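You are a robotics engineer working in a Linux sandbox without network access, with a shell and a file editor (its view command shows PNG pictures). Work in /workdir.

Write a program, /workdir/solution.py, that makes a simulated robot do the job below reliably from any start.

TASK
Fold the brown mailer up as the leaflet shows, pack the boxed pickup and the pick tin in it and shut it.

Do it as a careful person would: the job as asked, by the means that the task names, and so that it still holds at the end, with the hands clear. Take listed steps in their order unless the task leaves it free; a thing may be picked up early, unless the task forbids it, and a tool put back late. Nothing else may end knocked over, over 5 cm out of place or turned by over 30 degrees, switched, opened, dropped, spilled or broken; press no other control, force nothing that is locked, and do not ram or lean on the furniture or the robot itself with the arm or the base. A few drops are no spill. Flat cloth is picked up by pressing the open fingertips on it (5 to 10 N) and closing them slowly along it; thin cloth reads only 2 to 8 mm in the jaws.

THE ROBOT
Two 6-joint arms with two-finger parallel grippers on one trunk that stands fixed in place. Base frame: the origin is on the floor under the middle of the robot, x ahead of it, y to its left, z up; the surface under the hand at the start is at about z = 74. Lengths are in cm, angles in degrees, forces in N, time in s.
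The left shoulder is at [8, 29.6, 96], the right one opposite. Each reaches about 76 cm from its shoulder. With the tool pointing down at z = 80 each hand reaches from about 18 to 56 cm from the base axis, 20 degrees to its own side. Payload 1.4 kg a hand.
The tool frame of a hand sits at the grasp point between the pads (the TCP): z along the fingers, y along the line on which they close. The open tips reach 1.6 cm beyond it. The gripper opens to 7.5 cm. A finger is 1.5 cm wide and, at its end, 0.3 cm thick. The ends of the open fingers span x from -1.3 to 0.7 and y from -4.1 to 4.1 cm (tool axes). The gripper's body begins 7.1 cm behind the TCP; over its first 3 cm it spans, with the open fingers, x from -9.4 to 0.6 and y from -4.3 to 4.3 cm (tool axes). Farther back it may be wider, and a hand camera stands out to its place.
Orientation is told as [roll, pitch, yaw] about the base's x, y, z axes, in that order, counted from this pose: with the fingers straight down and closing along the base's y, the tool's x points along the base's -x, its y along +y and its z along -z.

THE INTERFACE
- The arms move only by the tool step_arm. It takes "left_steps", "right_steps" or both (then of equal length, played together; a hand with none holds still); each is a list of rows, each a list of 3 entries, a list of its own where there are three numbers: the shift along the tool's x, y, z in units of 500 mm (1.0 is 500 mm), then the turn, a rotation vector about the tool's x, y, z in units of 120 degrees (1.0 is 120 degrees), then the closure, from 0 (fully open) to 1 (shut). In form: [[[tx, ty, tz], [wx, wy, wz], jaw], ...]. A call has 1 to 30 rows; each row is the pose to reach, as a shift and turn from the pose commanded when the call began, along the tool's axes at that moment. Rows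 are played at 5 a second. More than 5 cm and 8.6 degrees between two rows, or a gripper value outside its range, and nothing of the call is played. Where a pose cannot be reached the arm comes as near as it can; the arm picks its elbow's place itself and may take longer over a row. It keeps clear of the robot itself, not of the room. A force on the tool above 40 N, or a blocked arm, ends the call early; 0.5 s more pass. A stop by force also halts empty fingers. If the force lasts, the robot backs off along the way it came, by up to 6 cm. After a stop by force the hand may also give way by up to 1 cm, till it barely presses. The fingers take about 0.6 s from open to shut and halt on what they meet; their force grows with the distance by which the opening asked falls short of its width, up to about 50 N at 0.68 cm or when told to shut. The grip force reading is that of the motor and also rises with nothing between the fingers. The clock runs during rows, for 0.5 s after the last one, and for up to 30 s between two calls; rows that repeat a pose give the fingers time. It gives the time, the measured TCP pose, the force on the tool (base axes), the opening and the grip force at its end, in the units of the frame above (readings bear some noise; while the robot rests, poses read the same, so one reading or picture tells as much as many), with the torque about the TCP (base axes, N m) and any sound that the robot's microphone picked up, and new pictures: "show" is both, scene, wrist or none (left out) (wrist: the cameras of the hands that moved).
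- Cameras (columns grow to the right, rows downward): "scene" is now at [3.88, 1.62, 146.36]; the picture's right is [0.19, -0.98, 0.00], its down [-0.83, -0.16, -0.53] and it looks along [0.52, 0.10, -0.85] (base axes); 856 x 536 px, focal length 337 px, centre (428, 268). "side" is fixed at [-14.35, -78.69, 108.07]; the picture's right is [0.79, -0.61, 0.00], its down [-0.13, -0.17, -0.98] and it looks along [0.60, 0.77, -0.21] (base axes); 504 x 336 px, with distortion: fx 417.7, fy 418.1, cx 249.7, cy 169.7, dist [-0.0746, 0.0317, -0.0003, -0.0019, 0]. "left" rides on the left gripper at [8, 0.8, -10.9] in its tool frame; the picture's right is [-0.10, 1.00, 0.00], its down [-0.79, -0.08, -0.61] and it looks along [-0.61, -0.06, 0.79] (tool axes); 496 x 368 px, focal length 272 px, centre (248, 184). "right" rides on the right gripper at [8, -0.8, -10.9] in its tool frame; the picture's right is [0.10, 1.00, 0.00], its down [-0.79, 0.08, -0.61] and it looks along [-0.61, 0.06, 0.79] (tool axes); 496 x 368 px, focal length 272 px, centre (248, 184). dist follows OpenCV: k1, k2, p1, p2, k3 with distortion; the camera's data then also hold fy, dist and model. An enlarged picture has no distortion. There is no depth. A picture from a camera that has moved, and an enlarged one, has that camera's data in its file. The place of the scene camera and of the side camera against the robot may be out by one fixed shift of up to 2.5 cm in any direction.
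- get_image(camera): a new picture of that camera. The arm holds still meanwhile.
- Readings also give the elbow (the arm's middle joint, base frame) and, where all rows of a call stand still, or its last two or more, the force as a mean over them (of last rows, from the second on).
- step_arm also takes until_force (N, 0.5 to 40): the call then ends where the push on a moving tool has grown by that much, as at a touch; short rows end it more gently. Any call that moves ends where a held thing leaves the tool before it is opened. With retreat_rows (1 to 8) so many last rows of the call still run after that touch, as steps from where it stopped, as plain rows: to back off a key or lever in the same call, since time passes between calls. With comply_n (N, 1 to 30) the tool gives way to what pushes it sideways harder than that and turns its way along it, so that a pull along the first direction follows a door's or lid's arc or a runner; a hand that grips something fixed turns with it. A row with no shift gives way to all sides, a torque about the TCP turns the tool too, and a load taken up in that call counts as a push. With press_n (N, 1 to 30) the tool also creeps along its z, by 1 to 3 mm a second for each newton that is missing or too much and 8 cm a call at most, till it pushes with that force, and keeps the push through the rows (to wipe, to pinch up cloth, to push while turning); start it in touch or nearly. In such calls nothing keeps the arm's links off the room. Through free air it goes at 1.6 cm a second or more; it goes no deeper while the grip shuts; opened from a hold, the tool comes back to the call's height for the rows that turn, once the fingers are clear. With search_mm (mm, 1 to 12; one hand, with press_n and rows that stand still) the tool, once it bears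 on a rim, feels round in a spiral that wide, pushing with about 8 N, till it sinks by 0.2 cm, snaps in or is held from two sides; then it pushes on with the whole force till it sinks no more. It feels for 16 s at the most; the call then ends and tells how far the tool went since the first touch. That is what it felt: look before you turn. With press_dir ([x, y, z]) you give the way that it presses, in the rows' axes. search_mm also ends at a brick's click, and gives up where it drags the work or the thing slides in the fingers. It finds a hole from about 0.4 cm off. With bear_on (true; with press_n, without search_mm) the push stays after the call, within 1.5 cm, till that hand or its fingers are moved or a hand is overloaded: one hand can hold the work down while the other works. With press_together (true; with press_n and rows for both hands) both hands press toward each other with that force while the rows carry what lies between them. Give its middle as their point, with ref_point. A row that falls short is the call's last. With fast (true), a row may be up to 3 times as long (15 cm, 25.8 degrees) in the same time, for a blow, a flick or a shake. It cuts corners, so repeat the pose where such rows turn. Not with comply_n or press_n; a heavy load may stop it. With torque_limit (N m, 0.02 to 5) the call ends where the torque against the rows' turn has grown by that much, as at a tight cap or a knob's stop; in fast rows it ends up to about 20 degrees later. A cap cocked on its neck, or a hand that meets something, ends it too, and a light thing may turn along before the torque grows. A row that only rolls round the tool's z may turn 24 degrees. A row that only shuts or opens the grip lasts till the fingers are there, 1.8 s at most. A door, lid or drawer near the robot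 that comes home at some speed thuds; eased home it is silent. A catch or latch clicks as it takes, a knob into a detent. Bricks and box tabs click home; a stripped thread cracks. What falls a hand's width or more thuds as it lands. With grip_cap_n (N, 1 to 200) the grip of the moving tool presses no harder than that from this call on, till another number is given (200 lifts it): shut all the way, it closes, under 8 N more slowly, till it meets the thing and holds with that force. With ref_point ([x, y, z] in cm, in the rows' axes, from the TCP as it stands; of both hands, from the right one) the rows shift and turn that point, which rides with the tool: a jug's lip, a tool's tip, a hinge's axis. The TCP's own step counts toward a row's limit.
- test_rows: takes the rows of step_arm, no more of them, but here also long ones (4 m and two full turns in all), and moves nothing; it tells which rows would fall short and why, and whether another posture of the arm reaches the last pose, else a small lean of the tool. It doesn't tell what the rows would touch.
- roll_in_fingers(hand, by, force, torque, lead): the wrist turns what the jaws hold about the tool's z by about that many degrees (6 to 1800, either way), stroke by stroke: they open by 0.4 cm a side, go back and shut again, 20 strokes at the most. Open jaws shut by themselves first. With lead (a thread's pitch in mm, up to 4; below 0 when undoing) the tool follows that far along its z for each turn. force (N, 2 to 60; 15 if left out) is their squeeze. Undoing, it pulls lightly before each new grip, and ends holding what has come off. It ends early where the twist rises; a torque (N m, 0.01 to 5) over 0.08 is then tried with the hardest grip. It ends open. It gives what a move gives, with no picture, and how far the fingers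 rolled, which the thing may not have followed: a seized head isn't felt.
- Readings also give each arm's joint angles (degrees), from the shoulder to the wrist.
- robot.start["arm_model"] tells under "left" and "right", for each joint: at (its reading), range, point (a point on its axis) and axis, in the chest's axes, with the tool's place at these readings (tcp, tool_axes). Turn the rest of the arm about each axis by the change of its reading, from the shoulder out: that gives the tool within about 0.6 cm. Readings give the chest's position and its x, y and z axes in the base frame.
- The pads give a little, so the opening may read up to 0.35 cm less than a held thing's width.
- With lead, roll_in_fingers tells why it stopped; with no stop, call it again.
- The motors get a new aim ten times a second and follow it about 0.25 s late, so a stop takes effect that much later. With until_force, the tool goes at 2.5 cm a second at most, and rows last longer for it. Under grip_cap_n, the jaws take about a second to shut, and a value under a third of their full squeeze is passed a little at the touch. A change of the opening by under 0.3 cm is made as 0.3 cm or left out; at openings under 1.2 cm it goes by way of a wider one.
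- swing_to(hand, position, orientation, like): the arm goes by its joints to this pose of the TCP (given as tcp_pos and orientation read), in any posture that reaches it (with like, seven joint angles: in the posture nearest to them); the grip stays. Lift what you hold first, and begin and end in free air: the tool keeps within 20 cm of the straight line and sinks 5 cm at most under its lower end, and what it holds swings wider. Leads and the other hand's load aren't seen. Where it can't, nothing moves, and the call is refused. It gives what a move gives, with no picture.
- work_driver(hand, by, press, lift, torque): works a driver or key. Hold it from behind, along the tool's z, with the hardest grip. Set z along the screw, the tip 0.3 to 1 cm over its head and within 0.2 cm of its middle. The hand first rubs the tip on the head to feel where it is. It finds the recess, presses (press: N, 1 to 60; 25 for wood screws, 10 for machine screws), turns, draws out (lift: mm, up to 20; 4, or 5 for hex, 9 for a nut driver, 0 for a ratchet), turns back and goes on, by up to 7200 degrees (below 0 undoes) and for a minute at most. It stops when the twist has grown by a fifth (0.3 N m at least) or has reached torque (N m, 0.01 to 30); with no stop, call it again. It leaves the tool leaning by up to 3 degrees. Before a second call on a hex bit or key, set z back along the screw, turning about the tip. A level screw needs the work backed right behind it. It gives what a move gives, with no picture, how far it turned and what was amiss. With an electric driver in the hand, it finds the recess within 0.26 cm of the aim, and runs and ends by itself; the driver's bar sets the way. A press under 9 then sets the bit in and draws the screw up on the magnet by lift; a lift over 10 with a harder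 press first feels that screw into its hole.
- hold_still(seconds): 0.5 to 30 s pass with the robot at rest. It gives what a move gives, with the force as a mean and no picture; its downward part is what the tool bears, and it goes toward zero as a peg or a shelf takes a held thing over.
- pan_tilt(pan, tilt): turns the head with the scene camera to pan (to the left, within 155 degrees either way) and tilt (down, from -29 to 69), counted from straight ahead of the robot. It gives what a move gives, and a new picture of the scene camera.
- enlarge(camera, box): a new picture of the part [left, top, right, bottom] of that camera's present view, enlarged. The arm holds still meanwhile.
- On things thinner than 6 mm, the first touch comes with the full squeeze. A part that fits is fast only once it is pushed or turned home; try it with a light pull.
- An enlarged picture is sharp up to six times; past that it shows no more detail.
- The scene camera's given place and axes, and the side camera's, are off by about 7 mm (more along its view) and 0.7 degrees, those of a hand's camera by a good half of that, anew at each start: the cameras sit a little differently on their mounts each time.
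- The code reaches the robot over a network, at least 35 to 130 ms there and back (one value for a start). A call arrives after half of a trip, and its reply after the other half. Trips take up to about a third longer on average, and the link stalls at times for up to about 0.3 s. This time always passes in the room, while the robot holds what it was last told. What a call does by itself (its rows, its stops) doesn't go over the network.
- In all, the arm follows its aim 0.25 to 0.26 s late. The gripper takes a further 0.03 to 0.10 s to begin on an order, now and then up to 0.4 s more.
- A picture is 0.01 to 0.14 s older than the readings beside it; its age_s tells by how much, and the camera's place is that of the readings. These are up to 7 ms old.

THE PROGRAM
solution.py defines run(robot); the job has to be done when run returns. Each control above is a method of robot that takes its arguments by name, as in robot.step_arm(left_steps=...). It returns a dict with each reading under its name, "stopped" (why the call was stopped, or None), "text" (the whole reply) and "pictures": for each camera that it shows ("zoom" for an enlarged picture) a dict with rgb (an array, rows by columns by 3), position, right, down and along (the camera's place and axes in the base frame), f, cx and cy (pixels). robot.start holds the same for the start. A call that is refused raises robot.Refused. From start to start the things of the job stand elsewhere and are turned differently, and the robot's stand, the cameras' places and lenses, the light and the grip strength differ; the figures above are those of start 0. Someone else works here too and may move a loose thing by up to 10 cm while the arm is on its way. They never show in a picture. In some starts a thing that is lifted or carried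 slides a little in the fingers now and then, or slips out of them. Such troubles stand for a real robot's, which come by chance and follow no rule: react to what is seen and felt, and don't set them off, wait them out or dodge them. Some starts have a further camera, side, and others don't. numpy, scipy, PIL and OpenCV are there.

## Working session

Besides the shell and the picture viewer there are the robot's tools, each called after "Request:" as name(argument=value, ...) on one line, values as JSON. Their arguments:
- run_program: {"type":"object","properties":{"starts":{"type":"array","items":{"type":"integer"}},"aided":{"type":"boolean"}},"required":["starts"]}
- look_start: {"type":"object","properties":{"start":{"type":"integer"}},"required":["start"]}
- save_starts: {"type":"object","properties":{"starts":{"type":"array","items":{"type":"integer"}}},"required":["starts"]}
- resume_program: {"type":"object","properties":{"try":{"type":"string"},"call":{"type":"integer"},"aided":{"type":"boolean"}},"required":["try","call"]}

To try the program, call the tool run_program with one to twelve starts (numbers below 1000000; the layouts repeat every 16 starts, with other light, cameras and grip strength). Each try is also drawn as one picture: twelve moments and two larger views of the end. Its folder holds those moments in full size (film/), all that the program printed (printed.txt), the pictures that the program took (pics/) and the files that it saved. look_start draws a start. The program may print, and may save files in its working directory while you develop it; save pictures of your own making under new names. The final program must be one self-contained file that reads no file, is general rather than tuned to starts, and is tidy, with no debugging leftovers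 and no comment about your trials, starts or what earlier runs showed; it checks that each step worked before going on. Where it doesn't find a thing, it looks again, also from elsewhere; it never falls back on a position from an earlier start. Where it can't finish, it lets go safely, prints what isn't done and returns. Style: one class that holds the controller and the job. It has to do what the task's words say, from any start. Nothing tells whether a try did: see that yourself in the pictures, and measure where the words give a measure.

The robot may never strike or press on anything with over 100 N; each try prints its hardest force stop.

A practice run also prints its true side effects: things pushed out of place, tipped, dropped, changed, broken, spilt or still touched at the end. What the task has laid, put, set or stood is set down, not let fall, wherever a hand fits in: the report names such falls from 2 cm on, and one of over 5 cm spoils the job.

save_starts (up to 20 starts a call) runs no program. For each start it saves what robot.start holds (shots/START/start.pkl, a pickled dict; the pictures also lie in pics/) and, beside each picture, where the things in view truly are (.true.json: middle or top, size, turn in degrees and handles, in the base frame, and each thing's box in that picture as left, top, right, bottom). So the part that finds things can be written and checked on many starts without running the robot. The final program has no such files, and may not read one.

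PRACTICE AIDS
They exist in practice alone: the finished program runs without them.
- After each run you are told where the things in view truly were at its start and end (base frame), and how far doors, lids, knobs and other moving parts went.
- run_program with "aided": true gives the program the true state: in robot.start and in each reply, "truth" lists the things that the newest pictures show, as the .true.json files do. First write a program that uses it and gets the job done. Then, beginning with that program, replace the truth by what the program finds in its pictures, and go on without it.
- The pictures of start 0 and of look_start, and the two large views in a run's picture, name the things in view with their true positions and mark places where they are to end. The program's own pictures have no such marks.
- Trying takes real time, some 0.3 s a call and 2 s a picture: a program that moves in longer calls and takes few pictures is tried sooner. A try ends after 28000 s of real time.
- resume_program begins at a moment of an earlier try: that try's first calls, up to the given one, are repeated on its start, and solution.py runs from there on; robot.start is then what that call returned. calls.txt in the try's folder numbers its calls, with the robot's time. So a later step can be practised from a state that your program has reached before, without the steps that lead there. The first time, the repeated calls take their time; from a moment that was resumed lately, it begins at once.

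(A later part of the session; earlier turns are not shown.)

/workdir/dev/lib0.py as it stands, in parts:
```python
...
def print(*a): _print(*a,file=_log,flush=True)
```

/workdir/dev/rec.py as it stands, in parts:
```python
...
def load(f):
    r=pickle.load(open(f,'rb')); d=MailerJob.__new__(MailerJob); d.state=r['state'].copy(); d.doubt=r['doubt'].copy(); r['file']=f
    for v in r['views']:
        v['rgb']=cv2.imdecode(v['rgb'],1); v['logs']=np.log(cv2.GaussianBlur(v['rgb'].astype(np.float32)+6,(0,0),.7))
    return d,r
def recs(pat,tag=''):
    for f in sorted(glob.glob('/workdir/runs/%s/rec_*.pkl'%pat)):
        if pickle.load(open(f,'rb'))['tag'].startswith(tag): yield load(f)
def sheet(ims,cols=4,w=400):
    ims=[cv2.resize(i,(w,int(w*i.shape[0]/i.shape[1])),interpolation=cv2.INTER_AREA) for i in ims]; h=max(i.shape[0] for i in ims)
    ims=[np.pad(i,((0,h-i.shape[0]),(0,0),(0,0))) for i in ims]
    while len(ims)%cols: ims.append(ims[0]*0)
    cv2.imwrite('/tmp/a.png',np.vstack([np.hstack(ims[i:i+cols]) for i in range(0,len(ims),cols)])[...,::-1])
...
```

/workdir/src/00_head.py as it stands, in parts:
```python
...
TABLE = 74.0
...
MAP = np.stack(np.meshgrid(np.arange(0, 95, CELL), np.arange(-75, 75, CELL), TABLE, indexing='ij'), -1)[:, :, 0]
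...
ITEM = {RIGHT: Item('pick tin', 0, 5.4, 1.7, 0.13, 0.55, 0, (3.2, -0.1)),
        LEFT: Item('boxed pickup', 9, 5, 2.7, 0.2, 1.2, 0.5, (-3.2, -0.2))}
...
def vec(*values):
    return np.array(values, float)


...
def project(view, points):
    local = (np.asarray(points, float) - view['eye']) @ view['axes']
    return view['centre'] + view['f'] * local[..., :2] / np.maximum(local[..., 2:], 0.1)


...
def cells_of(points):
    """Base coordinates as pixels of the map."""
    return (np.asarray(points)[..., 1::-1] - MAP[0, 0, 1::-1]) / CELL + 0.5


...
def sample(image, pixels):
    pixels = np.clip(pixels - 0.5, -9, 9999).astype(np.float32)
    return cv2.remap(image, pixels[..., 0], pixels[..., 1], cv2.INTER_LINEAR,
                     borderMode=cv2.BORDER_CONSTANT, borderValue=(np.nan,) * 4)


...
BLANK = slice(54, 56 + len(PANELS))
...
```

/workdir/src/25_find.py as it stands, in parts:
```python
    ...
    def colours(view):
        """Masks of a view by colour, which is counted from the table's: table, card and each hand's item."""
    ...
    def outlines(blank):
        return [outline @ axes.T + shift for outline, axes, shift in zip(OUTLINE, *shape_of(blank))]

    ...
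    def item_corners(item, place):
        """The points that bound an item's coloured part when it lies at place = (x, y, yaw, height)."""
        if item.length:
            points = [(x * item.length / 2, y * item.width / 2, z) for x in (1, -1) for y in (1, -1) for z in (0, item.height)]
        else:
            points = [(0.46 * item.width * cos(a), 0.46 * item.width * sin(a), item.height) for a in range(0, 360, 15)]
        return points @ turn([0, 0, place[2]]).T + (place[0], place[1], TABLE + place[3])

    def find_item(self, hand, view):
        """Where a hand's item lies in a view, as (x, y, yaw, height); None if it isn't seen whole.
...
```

Request:
run_program(starts=[1,6,7,12], aided=true)

```text
start 1: the program ran to its end; ended at 638 s after 340 calls; force stops 0; side effects: none; picture: runs/103_start1/film.png
truly, at the start (base frame, cm): brown mailer middle [40.9, 5.4, 74.1], turned 106.0 degrees; boxed pickup middle [60.8, 30.8, 75.3], turned 137.0 degrees; brown mailer inside top [40.5, 5.2, 74.3], turned 106.0 degrees; pick tin middle [42.8, -31.2, 74.8], turned 137.0 degrees; brown mailer left back ear middle [35.6, -8.2, 74.1], turned to 0.0 degrees (shut 90.0, open 0.0); brown mailer left lid wing middle [26.7, -10.1, 74.1], turned to 0.0 degrees (shut 90.0, open 0.0); brown mailer left outer wall middle [44.5, -6.9, 74.1], turned to -0.0 degrees (shut 90.0, open 0.0); brown mailer back wall middle [32.2, 2.8, 74.1], turned to -0.0 degrees (shut 90.0, open 0.0); brown mailer lid middle [23.6, 0.2, 74.1], turned to -0.0 degrees (shut 90.0, open 0.0); brown mailer left wall top middle [45.6, -10.6, 74.1], turned to 0.0 degrees (shut 90.0, open 0.0); brown mailer left inner wall middle [46.6, -14.1, 74.1], turned to 0.0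 degrees (shut 90.0, open 0.0); brown mailer tuck flap middle [15.4, -2.2, 74.1], turned to -0.0 degrees (shut 90.0, open 0.0); brown mailer left front ear middle [52.8, -3.2, 74.1], turned to -0.0 degrees (shut 90.0, open 0.0); brown mailer right lid wing middle [20.6, 10.6, 74.1], turned to -0.0 degrees (shut 90.0, open 0.0); brown mailer right back ear middle [29.0, 13.9, 74.1], turned to -0.0 degrees (shut 90.0, open 0.0); brown mailer front wall middle [49.6, 7.9, 74.1], turned to 0.0 degrees (shut 90.0, open 0.0)
truly, at the end (base frame, cm): brown mailer middle [38.0, -11.0, 74.1], turned -85.0 degrees; boxed pickup middle [55.7, 35.3, 75.3], turned -160.0 degrees; brown mailer inside top [38.4, -11.0, 74.3], turned -85.0 degrees; pick tin middle [42.0, -51.9, 74.8], turned 119.0 degrees; brown mailer left inner wall middle [36.4, 9.2, 74.2], turned to 0.1 degrees (shut 90.0, open 0.0); brown mailer right inner wall middle [39.7, -31.3, 74.2], turned to 0.2 degrees (shut 90.0, open 0.0); brown mailer left lid wing middle [45.1, 0.4, 86.3], turned to -1.8 degrees (shut 90.0, open 0.0); brown mailer left wall top middle [36.7, 5.5, 74.2], turned to 0.2 degrees (shut 90.0, open 0.0); brown mailer right wall top middle [39.4, -27.5, 74.2], turned to -0.3 degrees (shut 90.0, open 0.0); brown mailer right front ear middle [31.6, -22.7, 77.3], turned to -31.9 degrees (shut 90.0, open 0.0); brown mailer right lid wing middle [46.8, -21.1, 86.3], turned to -0.0 degrees (shut 90.0, open 0.0); brown mailer left outer wall middle [37.0, 1.7, 74.1], turned to -0.0 degrees (shut 90.0, open 0.0); brown mailer right outer wall middle [39.1, -23.8, 74.2], turned to 0.0 degrees (shut 90.0, open 0.0); brown mailer left front ear middle [33.8, -2.3, 77.7], turned to 89.9 degrees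 (shut 90.0, open 0.0); brown mailer left back ear middle [41.1, -1.8, 77.9], turned to 91.8 degrees (shut 90.0, open 0.0); brown mailer right back ear middle [46.4, -21.5, 77.2], turned to -30.2 degrees (shut 90.0, open 0.0)
truly, parts that move: brown mailer left back ear turns from 90 (shut) to 0 (open) degrees: 0 at the start, -59.2 to 156 on the way, 91.8 at the end; brown mailer left lid wing turns from 90 (shut) to 0 (open) degrees: 0 at the start, -22.6 to 32.2 on the way, -1.8 at the end; brown mailer left outer wall turns from 90 (shut) to 0 (open) degrees: -0 at the start, -0 to 4.7 on the way, -0 at the end; brown mailer back wall turns from 90 (shut) to 0 (open) degrees: -0 at the start, -0.2 to 156.5 on the way, 78.8 at the end; brown mailer lid turns from 90 (shut) to 0 (open) degrees: -0 at the start, -0 to 16.3 on the way, 1.5 at the end; brown mailer left wall top turns from 90 (shut) to 0 (open) degrees: 0 at the start, 0 to 0.3 on the way, 0.2 at the end; brown mailer left inner wall turns from 90 (shut) to 0 (open) degrees: 0 at the start, 0 to 0.2 on the way, 0.1 at the end; brown mailer tuck flap turns from 90 (shut) to 0 (open) degrees: -0 at the start, -0 to -0 on the way, 0 at the end

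start 6: the program ran to its end; ended at 477 s after 275 calls; force stops 0; side effects: none; picture: runs/103_start6/film.png
truly, at the start (base frame, cm): brown mailer middle [34.3, -7.1, 74.1], turned -124.0 degrees; boxed pickup middle [59.0, 22.6, 75.3], turned -107.0 degrees; brown mailer inside top [34.6, -7.3, 74.3], turned -124.0 degrees; pick tin middle [31.5, -38.5, 74.8], turned -53.0 degrees; brown mailer right back ear middle [35.2, -21.7, 74.1], turned to 0.0 degrees (shut 90.0, open 0.0); brown mailer right wall top middle [25.0, -20.8, 74.1], turned to 0.0 degrees (shut 90.0, open 0.0); brown mailer right outer wall middle [27.1, -17.7, 74.1], turned to -0.0 degrees (shut 90.0, open 0.0); brown mailer right inner wall middle [22.9, -23.9, 74.1], turned to 0.0 degrees (shut 90.0, open 0.0); brown mailer right lid wing middle [43.1, -26.2, 74.1], turned to 0.0 degrees (shut 90.0, open 0.0); brown mailer back wall middle [41.8, -12.3, 74.1], turned to -0.0 degrees (shut 90.0, open 0.0); brown mailer right front ear middle [20.4, -11.6, 74.1], turned to -0.0 degrees (shut 90.0, open 0.0); brown mailer lid middle [49.2, -17.3, 74.1], turned to -0.0 degrees (shut 90.0, open 0.0); brown mailer front wall middle [26.8, -2.0, 74.1], turned to 0.0 degrees (shut 90.0, open 0.0); brown mailer tuck flap middle [56.3, -22.1, 74.1], turned to -0.0 degrees (shut 90.0, open 0.0); brown mailer left back ear middle [48.2, -2.6, 74.1], turned to 0.0 degrees (shut 90.0, open 0.0); brown mailer left lid wing middle [55.3, -8.4, 74.1], turned to 0.0 degrees (shut 90.0, open 0.0)
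truly, at the end (base frame, cm): brown mailer middle [40.9, -1.0, 74.2], turned -98.0 degrees; boxed pickup middle [41.9, 43.4, 75.3], turned -159.0 degrees; brown mailer inside top [41.3, -1.0, 74.3], turned -98.0 degrees; pick tin middle [31.5, -38.5, 74.8], turned -53.0 degrees; brown mailer right inner wall middle [38.0, -21.1, 74.2], turned to -0.0 degrees (shut 90.0, open 0.0); brown mailer right lid wing middle [46.8, -12.7, 86.4], turned to -2.5 degrees (shut 90.0, open 0.0); brown mailer right wall top middle [38.6, -17.4, 74.2], turned to 0.3 degrees (shut 90.0, open 0.0); brown mailer left inner wall middle [43.8, 19.1, 74.2], turned to 0.3 degrees (shut 90.0, open 0.0); brown mailer left front ear middle [36.0, 11.4, 77.3], turned to -1.3 degrees (shut 90.0, open 0.0); brown mailer right front ear middle [32.8, -11.4, 77.4], turned to 0.2 degrees (shut 90.0, open 0.0); brown mailer right outer wall middle [39.1, -13.6, 74.2], turned to -0.0 degrees (shut 90.0, open 0.0); brown mailer left wall top middle [43.3, 15.4, 74.2], turned to 0.2 degrees (shut 90.0, open 0.0); brown mailer right back ear middle [47.0, -13.0, 77.2], turned to -35.5 degrees (shut 90.0, open 0.0); brown mailer left lid wing middle [49.7, 8.7, 86.4], turned to 0.1 degrees (shut 90.0, open 0.0); brown mailer left outer wall middle [42.8, 11.7, 74.2], turned to 0.2 degrees (shut 90.0, open 0.0); brown mailer left back ear middle [50.0, 9.0, 77.2], turned to -30.9 degrees (shut 90.0, open 0.0)
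truly, parts that move: brown mailer right back ear turns from 90 (shut) to 0 (open) degrees: 0 at the start, -70.5 to 0 on the way, -35.5 at the end; brown mailer right wall top turns from 90 (shut) to 0 (open) degrees: 0 at the start, 0 to 0.4 on the way, 0.3 at the end; brown mailer right outer wall turns from 90 (shut) to 0 (open) degrees: -0 at the start, -0 to 4.2 on the way, -0 at the end; brown mailer right inner wall turns from 90 (shut) to 0 (open) degrees: 0 at the start, 0 to 0 on the way, -0 at the end; brown mailer right lid wing turns from 90 (shut) to 0 (open) degrees: 0 at the start, -23 to 30.6 on the way, -2.5 at the end; brown mailer back wall turns from 90 (shut) to 0 (open) degrees: -0 at the start, -0.2 to 159.9 on the way, 79.3 at the end; brown mailer right front ear turns from 90 (shut) to 0 (open) degrees: -0 at the start, -0 to 0.3 on the way, 0.2 at the end; brown mailer lid turns from 90 (shut) to 0 (open) degrees: -0 at the start, -0 to 26.8 on the way, 6.4 at the end

start 7: the program ran to its end; ended at 495 s after 268 calls; force stops 0; side effects: none; picture: runs/103_start7/film.png
truly, at the start (base frame, cm): brown mailer middle [26.5, -15.5, 74.1], turned -92.0 degrees; boxed pickup middle [43.0, 15.1, 75.3], turned 26.0 degrees; brown mailer inside top [26.9, -15.5, 74.3], turned -92.0 degrees; pick tin middle [44.8, -45.2, 74.8], turned -157.0 degrees; brown mailer right inner wall middle [25.7, -35.7, 74.1], turned to 0.0 degrees (shut 90.0, open 0.0); brown mailer right wall top middle [25.8, -32.0, 74.1], turned to 0.0 degrees (shut 90.0, open 0.0); brown mailer left inner wall middle [27.4, 4.8, 74.1], turned to 0.0 degrees (shut 90.0, open 0.0); brown mailer right outer wall middle [26.0, -28.2, 74.1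], turned to -0.0 degrees (shut 90.0, open 0.0); brown mailer right front ear middle [17.1, -26.6, 74.1], turned to -0.0 degrees (shut 90.0, open 0.0); brown mailer left wall top middle [27.2, 1.1, 74.1], turned to 0.0 degrees (shut 90.0, open 0.0); brown mailer right back ear middle [35.0, -27.3, 74.1], turned to 0.0 degrees (shut 90.0, open 0.0); brown mailer left outer wall middle [27.0, -2.7, 74.1], turned to -0.0 degrees (shut 90.0, open 0.0)
truly, at the end (base frame, cm): brown mailer middle [38.5, 12.4, 74.1], turned -90.0 degrees; boxed pickup middle [40.7, 54.2, 75.3], turned 21.0 degrees; brown mailer inside top [38.9, 12.4, 74.3], turned -90.0 degrees; pick tin middle [44.8, -45.2, 74.8], turned -157.0 degrees; brown mailer right inner wall middle [38.5, -7.9, 74.2], turned to 0.0 degrees (shut 90.0, open 0.0); brown mailer left inner wall middle [38.4, 32.7, 74.2], turned to 0.2 degrees (shut 90.0, open 0.0); brown mailer right wall top middle [38.5, -4.2, 74.2], turned to -0.0 degrees (shut 90.0, open 0.0); brown mailer left wall top middle [38.4, 29.0, 74.2], turned to 0.0 degrees (shut 90.0, open 0.0); brown mailer right lid wing middle [47.1, 1.6, 86.2], turned to -3.2 degrees (shut 90.0, open 0.0); brown mailer left lid wing middle [47.0, 23.2, 86.2], turned to -1.0 degrees (shut 90.0, open 0.0); brown mailer left front ear middle [31.1, 23.6, 77.3], turned to -29.3 degrees (shut 90.0, open 0.0); brown mailer right outer wall middle [38.5, -0.4, 74.2], turned to 0.0 degrees (shut 90.0, open 0.0); brown mailer left outer wall middle [38.4, 25.2, 74.2], turned to 0.1 degrees (shut 90.0, open 0.0); brown mailer right front ear middle [34.9, 3.4, 77.8], turned to 91.4 degrees (shut 90.0, open 0.0); brown mailer right back ear middle [42.4, 3.5, 78.0], turned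 to 92.2 degrees (shut 90.0, open 0.0); brown mailer left back ear middle [45.9, 23.7, 77.1], turned to -24.6 degrees (shut 90.0, open 0.0)
truly, parts that move: brown mailer right inner wall turns from 90 (shut) to 0 (open) degrees: 0 at the start, 0 to 0.2 on the way, 0 at the end; brown mailer right wall top turns from 90 (shut) to 0 (open) degrees: 0 at the start, -0.1 to 0.2 on the way, -0 at the end; brown mailer left inner wall turns from 90 (shut) to 0 (open) degrees: 0 at the start, 0 to 0.6 on the way, 0.2 at the end; brown mailer right outer wall turns from 90 (shut) to 0 (open) degrees: -0 at the start, -0 to 4.1 on the way, 0 at the end; brown mailer right front ear turns from 90 (shut) to 0 (open) degrees: -0 at the start, -53.6 to 155.4 on the way, 91.4 at the end; brown mailer left wall top turns from 90 (shut) to 0 (open) degrees: 0 at the start, -0.4 to 0.5 on the way, 0 at the end; brown mailer right back ear turns from 90 (shut) to 0 (open) degrees: 0 at the start, -50 to 156.6 on the way, 92.2 at the end; brown mailer left outer wall turns from 90 (shut) to 0 (open) degrees: -0 at the start, -1.3 to 3 on the way, 0.1 at the end

start 12: the program ran to its end; ended at 713 s after 354 calls; force stops 0; side effects: none; picture: runs/103_start12/film.png
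truly, at the start (base frame, cm): brown mailer middle [28.5, 4.7, 74.1], turned -85.0 degrees; boxed pickup middle [36.3, 35.6, 75.3], turned -163.0 degrees; brown mailer inside top [28.9, 4.7, 74.3], turned -85.0 degrees; pick tin middle [29.1, -40.1, 74.8], turned -50.0 degrees; brown mailer left back ear middle [36.5, 16.9, 74.1], turned to 0.0 degrees (shut 90.0, open 0.0); brown mailer left outer wall middle [27.5, 17.5, 74.1], turned to -0.0 degrees (shut 90.0, open 0.0); brown mailer left wall top middle [27.1, 21.2, 74.1], turned to 0.0 degrees (shut 90.0, open 0.0); brown mailer left lid wing middle [45.6, 16.9, 74.1], turned to 0.0 degrees (shut 90.0, open 0.0); brown mailer left inner wall middle [26.8, 24.9, 74.1], turned to 0.0 degrees (shut 90.0, open 0.0); brown mailer back wall middle [37.6, 5.5, 74.1], turned to -0.0 degrees (shut 90.0, open 0.0); brown mailer lid middle [46.5, 6.2, 74.1], turned to -0.0 degrees (shut 90.0, open 0.0); brown mailer left front ear middle [18.6, 15.4, 74.1], turned to -0.0 degrees (shut 90.0, open 0.0); brown mailer right outer wall middle [29.6, -8.1, 74.1], turned to -0.0 degrees (shut 90.0, open 0.0); brown mailer right wall top middle [29.9, -11.8, 74.1], turned to 0.0 degrees (shut 90.0, open 0.0); brown mailer right front ear middle [20.5, -7.5, 74.1], turned to -0.0 degrees (shut 90.0, open 0.0); brown mailer right inner wall middle [30.2, -15.5, 74.1], turned to 0.0 degrees (shut 90.0, open 0.0)
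truly, at the end (base frame, cm): brown mailer middle [39.0, -0.5, 74.1], turned -92.0 degrees; boxed pickup middle [42.2, 42.5, 75.3], turned -160.0 degrees; brown mailer inside top [39.4, -0.5, 74.3], turned -92.0 degrees; pick tin middle [29.1, -40.1, 74.8], turned -50.0 degrees; brown mailer right lid wing middle [44.4, -11.5, 86.5], turned to -2.6 degrees (shut 90.0, open 0.0); brown mailer left lid wing middle [45.1, 10.0, 86.5], turned to -1.1 degrees (shut 90.0, open 0.0); brown mailer left wall top middle [39.3, 8.5, 81.1], turned to 85.1 degrees (shut 90.0, open 0.0); brown mailer right wall top middle [38.6, -9.5, 81.1], turned to 89.2 degrees (shut 90.0, open 0.0); brown mailer left outer wall middle [39.3, 8.9, 77.6], turned to 89.6 degrees (shut 90.0, open 0.0); brown mailer left front ear middle [36.1, 8.6, 77.5], turned to 89.5 degrees (shut 90.0, open 0.0); brown mailer right outer wall middle [38.6, -9.8, 77.6], turned to 89.6 degrees (shut 90.0, open 0.0); brown mailer right front ear middle [35.5, -9.4, 77.5], turned to 89.5 degrees (shut 90.0, open 0.0); brown mailer left inner wall middle [39.3, 8.1, 77.7], turned to 94.3 degrees (shut 90.0, open 0.0); brown mailer right inner wall middle [38.7, -9.1, 77.7], turned to 90.2 degrees (shut 90.0, open 0.0); brown mailer right back ear middle [41.8, -9.6, 77.5], turned to 89.5 degrees (shut 90.0, open 0.0); brown mailer left back ear middle [42.5, 8.4, 77.5], turned to 89.5 degrees (shut 90.0, open 0.0)
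truly, parts that move: brown mailer left back ear turns from 90 (shut) to 0 (open) degrees: 0 at the start, -65.1 to 152.6 on the way, 89.5 at the end; brown mailer left outer wall turns from 90 (shut) to 0 (open) degrees: -0 at the start, -0.7 to 90.4 on the way, 89.6 at the end; brown mailer left wall top turns from 90 (shut) to 0 (open) degrees: 0 at the start, -0.4 to 98.9 on the way, 85.1 at the end; brown mailer left lid wing turns from 90 (shut) to 0 (open) degrees: 0 at the start, -1.2 to 0 on the way, -1.1 at the end; brown mailer left inner wall turns from 90 (shut) to 0 (open) degrees: 0 at the start, 0 to 110.6 on the way, 94.3 at the end; brown mailer back wall turns from 90 (shut) to 0 (open) degrees: -0 at the start, -0.1 to 158.3 on the way, 89.3 at the end; brown mailer lid turns from 90 (shut) to 0 (open) degrees: -0 at the start, -0 to 15.9 on the way, 1 at the end; brown mailer left front ear turns from 90 (shut) to 0 (open) degrees: -0 at the start, -58.8 to 160 on the way, 89.5 at the end
```

```bash
cd /workdir && dev/l 4
```

```text
== runs/103_start1
plan -1 [ 33. -12.] [ 38.5 -12. ]
  miss F14,12 [-0.8 -1.1  4.6] F10,13 
slide_blank 76 (40.7 -7.0 137)   
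  miss F22,13 [-2.7 -1.2 23. ] F9,12 
slide_blank 97 (35.9 -7.4 -151)   
  miss F21,13 [-1.  -0.9 20.6] F15,11 
slide_blank 114 (33.1 -10.7 -107)   
  miss F20,16 [-0.3 -0.2  7.9] F12,12 ..4
slide_blank 130 (32.1 -11.5 -89)   
slide_blank 160 (32.1 -11.5 -89)   
  pried Lw 12/12
raise_backL 193 (31.4 -12.6 -89)    front=22 back=80 lid=4 Lw=15
  miss F17,12 [ 0.8  0.2 -0.5] F12,10 ..3
slide_blank 209 (38.1 -11.7 -90)   
crease_backL 222 (38.1 -11.8 -90)    back=95 Rbe=-31 Lbe=-25
straighten_wingL 236 (38.0 -11.9 -90)    back=81 lid=1 Lw=-3
raise_frontR 258 (38.7 -11.1 -83)    front=75
slide_box 272 (38.2 -11.5 -89)   
raise_frontR 293 (38.2 -11.1 -85)    front=91 Rfe=-30 Lfe=-31
fold_earsL 310 (38.1 -11.1 -85)    front=83 Lfe=84 Lbe=94
IK 312 right slack -3 [-14.  67.  96. 201. -50. -33.]
  SHORT 313 fold_ears:1242 right hand o(row 9: joint 4 at its end (1 is at the shoulder); short by 0.9 cm and 4.0 degrees)
  SHORT 317 fold_ears:1242 right hand o(row 10: joint 6 at its end (1 is at the shoulder); short by 0.6 cm and 4.0 degrees)
  SHORT 320 fold_ears:1246 right hand o(row 12: joint 4 at its end (1 is at the shoulder); short by 3.1 cm and 0.0 degrees)
  upset a pose is out of reach w 0.0 0.0
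IK 320 right slack -1 [ -34.   14.   85.  187.  -39. -116.]
  SHORT 321 withdraw:1469 right hand o(row 1: joint 4 at its end (1 is at the shoulder); short by 1.3 cm and 1.0 degrees)
fold_earsR 327 (38.1 -11.1 -85)   
IK 329 right slack -6 [-13.  67.  98. 206. -46. -43.]
  SHORT 330 fold_ears:1242 right hand o(row 7: joint 4 at its end (1 is at the shoulder); short by 0.9 cm and 4.0 degrees)
  SHORT 333 fold_ears:1246 right hand o(row 13: joint 4 at its end (1 is at the shoulder); short by 2.0 cm and 0.0 degrees)
  upset a pose is out of reach w 0.0 0.0
fold_earsR 340 (38.0 -11.0 -85)   
NOT DONE the right ears are not in
== runs/103_start12
plan 1 [30.5  0. ] [39.5  0. ]
  miss F19,9 [ 0.9 -1.1 -3.1] F10,17 ..4
slide_blank 60 (30.3 -0.4 -89)   
slide_blank 90 (30.3 -0.4 -89)   
  pried Rw 9/10
raise_backR 123 (29.5 0.9 -89)    front=24 back=80 lid=4 Rw=14
  miss F16,13 [ 1.5 -0.1  0.1] F11,13 ..3
slide_blank 140 (39.7 0.0 -90)    front=18 back=75
crease_backR 153 (39.6 0.2 -90)    back=96 Rbe=-29 Lbe=-36
straighten_wingR 167 (39.5 0.3 -90)    back=80 Rw=-3
raise_frontL 188 (39.9 -0.5 -96)    front=73
slide_box 202 (39.6 -0.1 -91)   
raise_frontL 222 (39.3 -0.6 -93)    front=92 Rfe=-31 Lfe=-31
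fold_earsR 239 (39.2 -0.5 -93)    front=82 Rfe=92 Rbe=105
fold_earsL 256 (39.2 -0.6 -93)    back=71 Lfe=96 Lbe=91
  pried Ri 16/14
  heard 288 press_tabs:1105  click, click
fold_sideR 297 (39.3 -0.2 -92)    front=87 back=89 Rbe=103/90! Ro=90 Rt=86 Ri=94/90!
  pried Li 14/12
  heard 320 press_tabs:1105  click, click
fold_sideL 329 (39.0 -0.5 -92)    Lo=89 Lt=86 Li=94
  item 1 None
  upset the item is gone w 7.5 7.47
packR 341 (39.0 -0.5 -92)   
  item 1 None
  upset the item is gone w 7.5 7.47
packR 353 (39.0 -0.5 -92)   
NOT DONE the pick tin is not packed
== runs/103_start6
plan 1 [32.5  0. ] [39.5  0. ]
  item -1 [-2.2  0.6 -1. ]
  item -1 [-1.5  0.3 -1. ]
  STOP 38 set_aside:1344 stopped in row 11 (left hand): the arm was blocked (hand on something 
  upset stopped in row 11 (left hand): the arm was blocked (hand on something outside); the commanded pose is now the measured one w 7.5 4.99
  miss F12,10 [-5.   2.8 30.4] F25,8 
slide_blank 77 (37.4 -2.5 -120)   
  miss F11,15 [-2.3  0.5 14.6] F21,11 ..4
slide_blank 95 (34.0 -0.5 -97)   
  miss F17,25 [-1.3  0.2  5.4] F15,9 ..4
slide_blank 111 (31.3 0.3 -89)   
slide_blank 141 (31.3 0.3 -89)   
  pried Rw 10/11
  hold 153 raise_backR 34
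  hold 159 raise_backR 38
  hold 165 raise_backR 37
raise_backR 174 (31.6 0.3 -88)    front=24 back=82 lid=8 Rw=12
  miss F13,28 [ 0.7 -0.1  1.2] F9,6 ..3
slide_blank 190 (39.3 0.3 -90)    front=19 back=77
crease_backR 203 (39.3 0.4 -90)    back=101 Rbe=-39 Lbe=-40
straighten_wingR 217 (39.2 0.6 -90)    back=80 Rbe=-32 Rw=-4
raise_frontL 241 (41.1 0.0 -101)    front=64 Rfe=-30/0!
  miss F14,15 [-1.1 -0.   5.5] F10,9 ..4
slide_blank 257 (39.6 0.1 -90)   
raise_frontL 275 (40.9 -1.0 -98)    front=74 Rfe=-0
NOT DONE the front wall is not up
== runs/103_start7
plan 1 [28.5 12. ] [38.5 12. ]
  miss F8,14 [0.6 3.6 4.7] F10,10 ..4
slide_blank 72 (27.7 12.2 -92)   
slide_blank 102 (27.7 12.2 -92)   
  pried Rw 6/7
raise_backR 135 (27.1 13.1 -93)    front=26 back=81 Rw=14
  glance 137 err 1.1 -3.0 2.0
  miss F14,12 [ 2.4 -3.1  3.8] F8,10 ..4
slide_blank 158 (38.4 12.7 -91)    front=20 back=74
crease_backR 171 (38.3 12.8 -91)    back=92 Rbe=-21 Lbe=-25
straighten_wingR 185 (38.3 12.8 -91)    back=83 Rw=-4
raise_frontL 211 (38.7 12.4 -96)    front=92 Rfe=-29 Lfe=-28
slide_box 225 (38.4 12.4 -90)   
fold_earsR 242 (38.5 12.4 -90)    front=82 back=77 Rfe=84 Rbe=95
IK 244 left slack -6 [ 17.  64.  96. 204.  46.  42.]
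  SHORT 245 fold_ears:1242 left hand ou(row 7: joint 4 at its end (1 is at the shoulder); short by 1.5 cm and 8.0 degrees)
  SHORT 248 fold_ears:1246 left hand ou(row 13: joint 4 at its end (1 is at the shoulder); short by 2.8 cm and 1.0 degrees)
  upset a pose is out of reach w 0.0 0.0
fold_earsL 255 (38.5 12.4 -90)   
IK 257 left slack -6 [ 17.  64.  96. 204.  46.  42.]
  SHORT 258 fold_ears:1242 left hand ou(row 7: joint 4 at its end (1 is at the shoulder); short by 0.9 cm and 4.0 degrees)
  SHORT 261 fold_ears:1246 left hand ou(row 13: joint 4 at its end (1 is at the shoulder); short by 2.2 cm and 1.0 degrees)
  upset a pose is out of reach w 0.0 0.0
fold_earsL 268 (38.5 12.4 -90)   
NOT DONE the left ears are not in
```

```bash
cd /workdir && cat > /tmp/i.py <<'E'
exec(open('/workdir/dev/rec.py').read())
ims=[]
for pat in ('103_start12','103_start6'):
  for d,r in recs(pat,'item'):
    h=int(r['tag'][4:]); v=r['views'][0]; p=d.find_item(h,v); t=r['T'].get(ITEM[h].name)
    print(r['file'][-20:],h,p,t and t['centre'],v['eye'])
    im=v['rgb'].copy()
    if p is not None:
        for u in project(v,d.item_corners(ITEM[h],p)): cv2.circle(im,u.astype(int).tolist(),1,(0,255,0))
    ims.append(im)
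sheet(ims,3,480)
E
python3 /tmp/i.py
```

```text
3_start12/rec_02.pkl -1 [36.4 35.7 17.1 -0. ] [36.3, 35.6, 75.3] [18.9 31.1 88.9]
3_start12/rec_20.pkl 1 None [29.1, -40.1, 74.8] [ 19.8 -23.9  89.1]
3_start12/rec_22.pkl 1 None [29.1, -40.1, 74.8] [ 19.8 -23.8  88.9]
03_start6/rec_02.pkl -1 [57.  23.1 72.  -1.8] [59.0, 22.6, 75.3] [52.8  5.5 87.7]
03_start6/rec_03.pkl -1 [57.8 22.8 72.  -1.5] [59.0, 22.6, 75.3] [51.3  6.7 87.1]
03_start6/rec_05.pkl -1 [42.9 40.4 17.7  0.1] [42.5, 40.8, 75.3] [26.  35.9 88.5]
```

View /tmp/a.png

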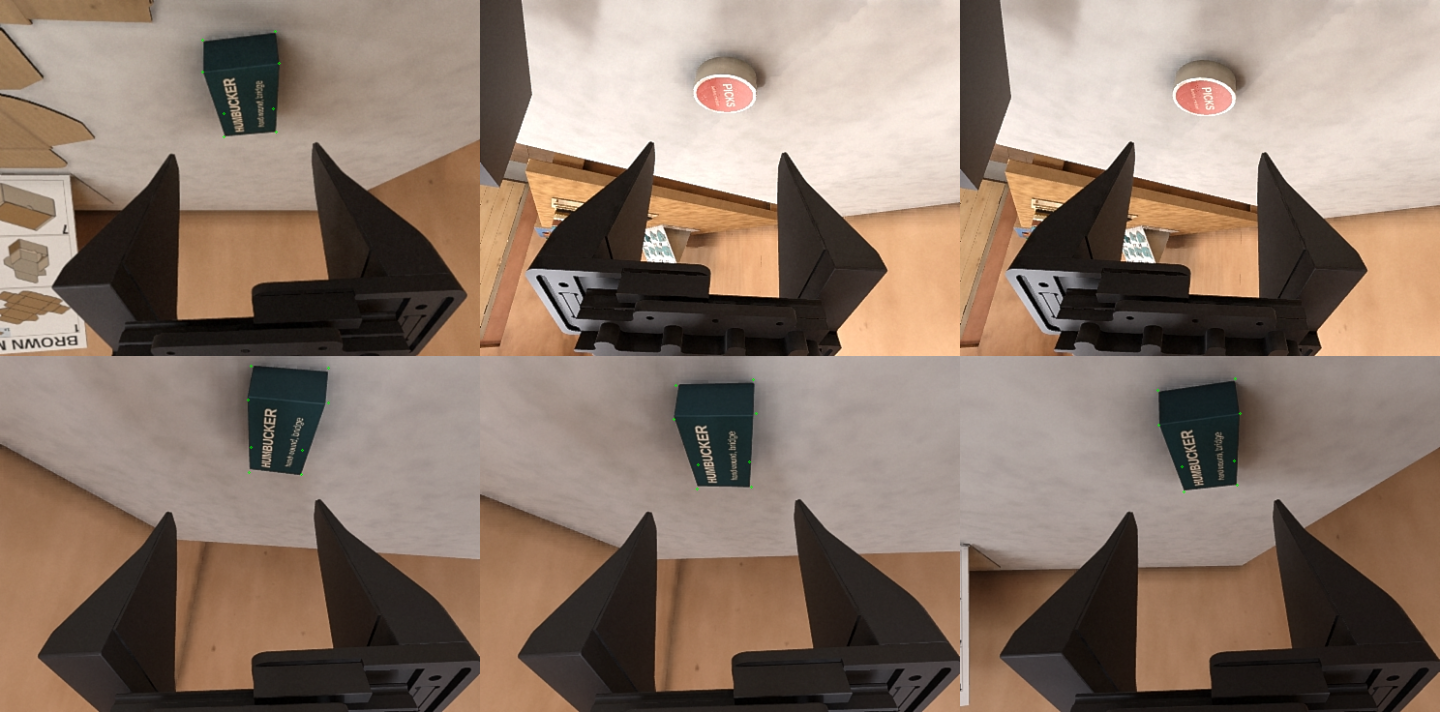

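```bash
cd /workdir && cat > /tmp/i.py <<'E'
exec(open('/workdir/dev/rec.py').read())
np.set_printoptions(precision=2)
ims=[];rows=[]
for f in sorted(glob.glob('/workdir/runs/*/rec_*.pkl')):
    r=pickle.load(open(f,'rb'))
    if r['tag']!='item1': continue
    d,r=load(f); v=r['views'][0]; t=r['T'].get('pick tin')
    if not v['hand']: continue
    p=d.find_item(1,v)
    c=vec(*t['centre'])+(0,0,.85)
    if p is not None: c=vec(p[0],p[1],TABLE+p[3]+1.7)
    u=project(v,c).astype(int)
    near = sample(v['logs'], project(v, MAP[50:130:2, 50:250:2])).reshape(-1, 3); near=near[np.isfinite(near[:,2])]
    if len(near)<=20: near=v['logs'].reshape(-1,3)
    low, high = np.percentile(near[:, 2], [70, 90]); ref=np.median(near[(near[:, 2] >= low) & (near[:, 2] <= high)], 0)
    P=(v['logs']-ref)[max(u[1]-14,0):u[1]+14,u[0]-20:u[0]+20].reshape(-1,3); rg=P[:,0]-P[:,1]; k=rg>np.percentile(rg,50)
    m=np.median(P[k],0)
    print(f[14:],None if p is None else p[3].round(2),'r-g %.2f r-b %.2f g %.2f'%(m[0]-m[1],m[0]-m[2],m[1]),'need %.2f'%(.35+.35*max(m[0]-m[2],.4)),np.exp(ref).round())
    a=np.pad(v['rgb'],((60,60),(60,60),(0,0)))[u[1]:u[1]+120,u[0]:u[0]+120]; mk=np.pad(d.colours(v)[1],60)[u[1]:u[1]+120,u[0]:u[0]+120]
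    ims.append(np.vstack([a,np.dstack([mk*255]*3).astype(np.uint8)]))
sheet(ims[-24:],8,160)
E
python3 /tmp/i.py
```

```text
065_start13/rec_02.pkl 0.04 r-g 1.06 r-b 1.52 g -1.26 need 0.88 [240. 222. 207.]
065_start5/rec_02.pkl 0.11 r-g 1.11 r-b 1.60 g -1.36 need 0.91 [196. 183. 171.]
066_start13/rec_02.pkl 0.03 r-g 1.04 r-b 1.50 g -1.21 need 0.88 [241. 224. 208.]
066_start5/rec_02.pkl 0.14 r-g 1.10 r-b 1.59 g -1.32 need 0.91 [217. 203. 190.]
067_start13/rec_02.pkl 0.07 r-g 1.04 r-b 1.50 g -1.21 need 0.88 [241. 224. 209.]
067_start5/rec_02.pkl 0.15 r-g 1.11 r-b 1.61 g -1.33 need 0.91 [198. 185. 173.]
068_start1/rec_02.pkl 0.23 r-g 1.16 r-b 1.68 g -1.34 need 0.94 [168. 155. 139.]
068_start13/rec_02.pkl 0.06 r-g 1.04 r-b 1.50 g -1.21 need 0.88 [241. 224. 208.]
068_start5/rec_02.pkl 0.1 r-g 1.10 r-b 1.58 g -1.32 need 0.90 [217. 203. 190.]
069_start13/rec_02.pkl -0.01 r-g 1.04 r-b 1.50 g -1.21 need 0.87 [241. 224. 209.]
070_start13/rec_16.pkl 0.06 r-g 1.03 r-b 1.49 g -1.18 need 0.87 [227. 210. 195.]
093_start13/rec_19.pkl -0.06 r-g 1.02 r-b 1.48 g -1.17 need 0.87 [239. 221. 206.]
094_start2/rec_02.pkl 0.04 r-g 1.07 r-b 1.56 g -1.25 need 0.89 [218. 207. 195.]
094_start2/rec_19.pkl -0.16 r-g 1.01 r-b 1.49 g -1.17 need 0.87 [217. 208. 198.]
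094_start5/rec_02.pkl 0.11 r-g 1.11 r-b 1.61 g -1.32 need 0.91 [198. 185. 173.]
094_start8/rec_02.pkl 0.04 r-g 1.08 r-b 1.56 g -1.26 need 0.90 [173. 157. 145.]
094_start8/rec_20.pkl -0.07 r-g 1.08 r-b 1.55 g -1.24 need 0.89 [194. 177. 163.]
094_start8/rec_22.pkl -0.05 r-g 1.09 r-b 1.57 g -1.23 need 0.90 [186. 170. 156.]
098_start4/rec_22.pkl -0.02 r-g 1.06 r-b 1.48 g -1.23 need 0.87 [233. 219. 211.]
098_start5/rec_02.pkl 0.14 r-g 1.11 r-b 1.61 g -1.32 need 0.91 [198. 185. 173.]
098_start5/rec_21.pkl -0.04 r-g 1.04 r-b 1.48 g -1.23 need 0.87 [217. 203. 190.]
100_start0/rec_02.pkl 0.02 r-g 1.10 r-b 1.59 g -1.29 need 0.91 [206. 191. 182.]
100_start0/rec_20.pkl -0.19 r-g 1.05 r-b 1.51 g -1.23 need 0.88 [214. 199. 190.]
100_start1/rec_02.pkl 0.19 r-g 1.16 r-b 1.68 g -1.33 need 0.94 [168. 154. 139.]
100_start3/rec_02.pkl 0.14 r-g 1.09 r-b 1.55 g -1.26 need 0.89 [198. 193. 190.]
100_start3/rec_25.pkl -0.08 r-g 1.06 r-b 1.50 g -1.22 need 0.88 [189. 185. 183.]
100_start8/rec_02.pkl 0.02 r-g 1.08 r-b 1.56 g -1.26 need 0.90 [173. 157. 144.]
100_start8/rec_25.pkl -0.1 r-g 1.08 r-b 1.55 g -1.23 need 0.89 [188. 171. 158.]
103_start1/rec_02.pkl 0.22 r-g 1.15 r-b 1.67 g -1.33 need 0.94 [168. 155. 139.]
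103_start12/rec_20.pkl None r-g 0.44 r-b 0.50 g -0.48 need 0.52 [254. 239. 229.]
103_start12/rec_22.pkl None r-g 0.45 r-b 0.51 g -0.49 need 0.53 [243. 228. 218.]
```

View /tmp/a.png

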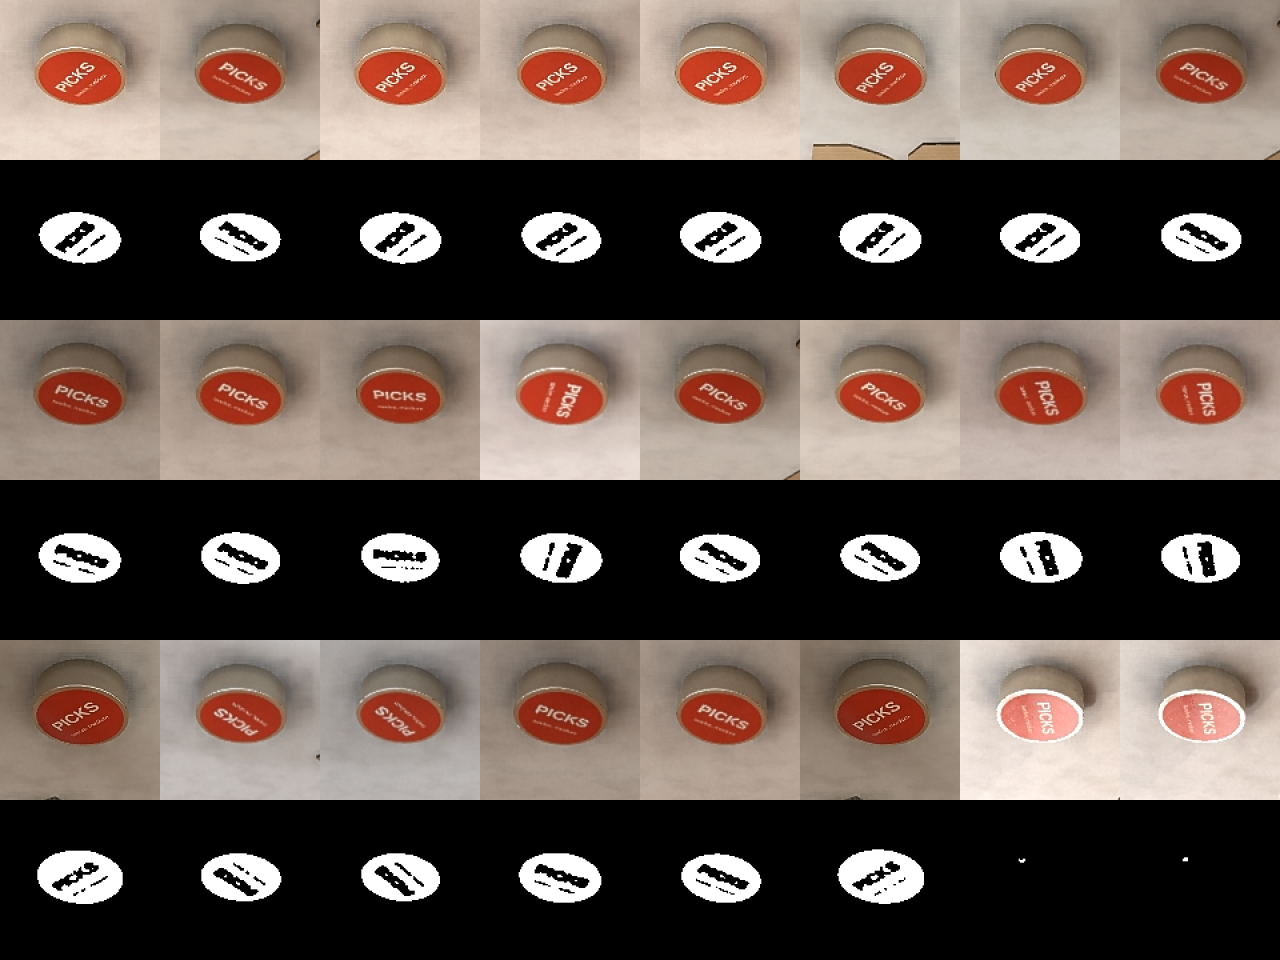

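```bash
cd /workdir && cat dev/g13.py; python3 dev/g13.py "[(39.5,0,-90,1),(38.5,-12,-90,-1),(38.5,-12,-96,-1),(38.5,-12,-102,-1),(38.5,-8,-98,-1),(38.5,-6,-90,-1),(38.5,-12,-108,-1)]"
```

```text
exec(open('/workdir/dev/fake.py').read().split("if __name__")[0])
from multiprocessing import Pool
def within_reach(h,p,a): return p,a
def one(a):
    x,y,yaw,lead=a
    d=Fake((x,y,yaw)); d.lead=lead; d.near=d.far=vec(x,y,yaw); d.pts=[]; out={}
    if x>=37: d.state[56+INDEX['back']]=80; d.state[56+INDEX['front']]=20; d.state[56+INDEX['wing',lead]]=12
    for i,(t,done,step,*b) in enumerate(d.stages(),1):
        if (i==1)==(x>=37): continue
        if step==d.fold_side and i==8: d.locked.add(-b[0])
        d.rows=[]; step(b[0]); w=(99,'')
        for bl,hs,moving,line,fn in d.rows:
            for h in moving:
                p,A,g=hs[h]; q,s=joints_of(h,p,A); tip=p+A@TIP
                dk=tip[0]+min((A@CAMERA)[0],(A@WRIST)[0]-2)-DECK_EDGE
                zc=tip[2]+(A@CAMERA)[2]
                if s<w[0]: w=s,'j'
                if dk*5+5<w[0] and zc<93: w=dk*5+5,'d'
        out[step.__name__[:2]+step.__name__[-3:]+'%d'%i]=w; d.park()
    return a,out
if __name__=='__main__':
    R=Pool(4).map(one,eval(sys.argv[1]))
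    print(' '*19,*['%7s'%k for k in R[0][1]])
    for a,o in R: print('%-19s'%(a,),*['%6.0f%s'%v if v[0]<10 else '      .' for v in o.values()])multiprocessing.pool.RemoteTraceback: 
"""
Traceback (most recent call last):
  File "/workdir/dev/g13.py", line 11, in one
    d.rows=[]; step(b[0]); w=(99,'')
               ~~~~^^^^^^
  File "<string>", line 1359, in pack
  File "<string>", line 1306, in pick_up
  File "<string>", line 1296, in on_item
IndexError: index 3 is out of bounds for axis 0 with size 3
"""

The above exception was the direct cause of the following exception:

Traceback (most recent call last):
  File "/workdir/dev/g13.py", line 22, in <module>
    R=Pool(4).map(one,eval(sys.argv[1]))
IndexError: index 3 is out of bounds for axis 0 with size 3
```

```bash
cd /workdir && cat > /tmp/t.py <<'E'
exec(open('/workdir/dev/rec.py').read())
ims=[]
for pat in ('103_start1','103_start7'):
  for d,r in recs(pat,'survey'):
    ck=pickle.load(open('/workdir/runs/%s/ck_1.pkl'%pat,'rb')); v=r['views'][0]
    top=np.nan_to_num(sample(v['rgb'].astype(np.float32),project(v,MAP))).astype(np.uint8)
    top=cv2.resize(top,None,fx=3,fy=3)
    for fld,col in ((ck['support'],(0,255,0)),(ck['clearing'],(255,0,0))):
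        m=cv2.resize((fld>0).astype(np.uint8),None,fx=3,fy=3); cs,_=cv2.findContours(m,cv2.RETR_LIST,cv2.CHAIN_APPROX_NONE); cv2.drawContours(top,cs,-1,col,1)
    for pl,col in ((ck['near'],(0,0,255)),(ck['far'],(255,255,0))):
        b=d.state[BLANK].copy(); b[:3]=pl
        for o in d.outlines(b): cv2.polylines(top,[(3*cells_of(o)).astype(np.int32)],True,col)
    ims.append(top[::-1,::-1].copy())
sheet(ims,2,800)
E
python3 /tmp/t.py
```

```text
(no output)
```

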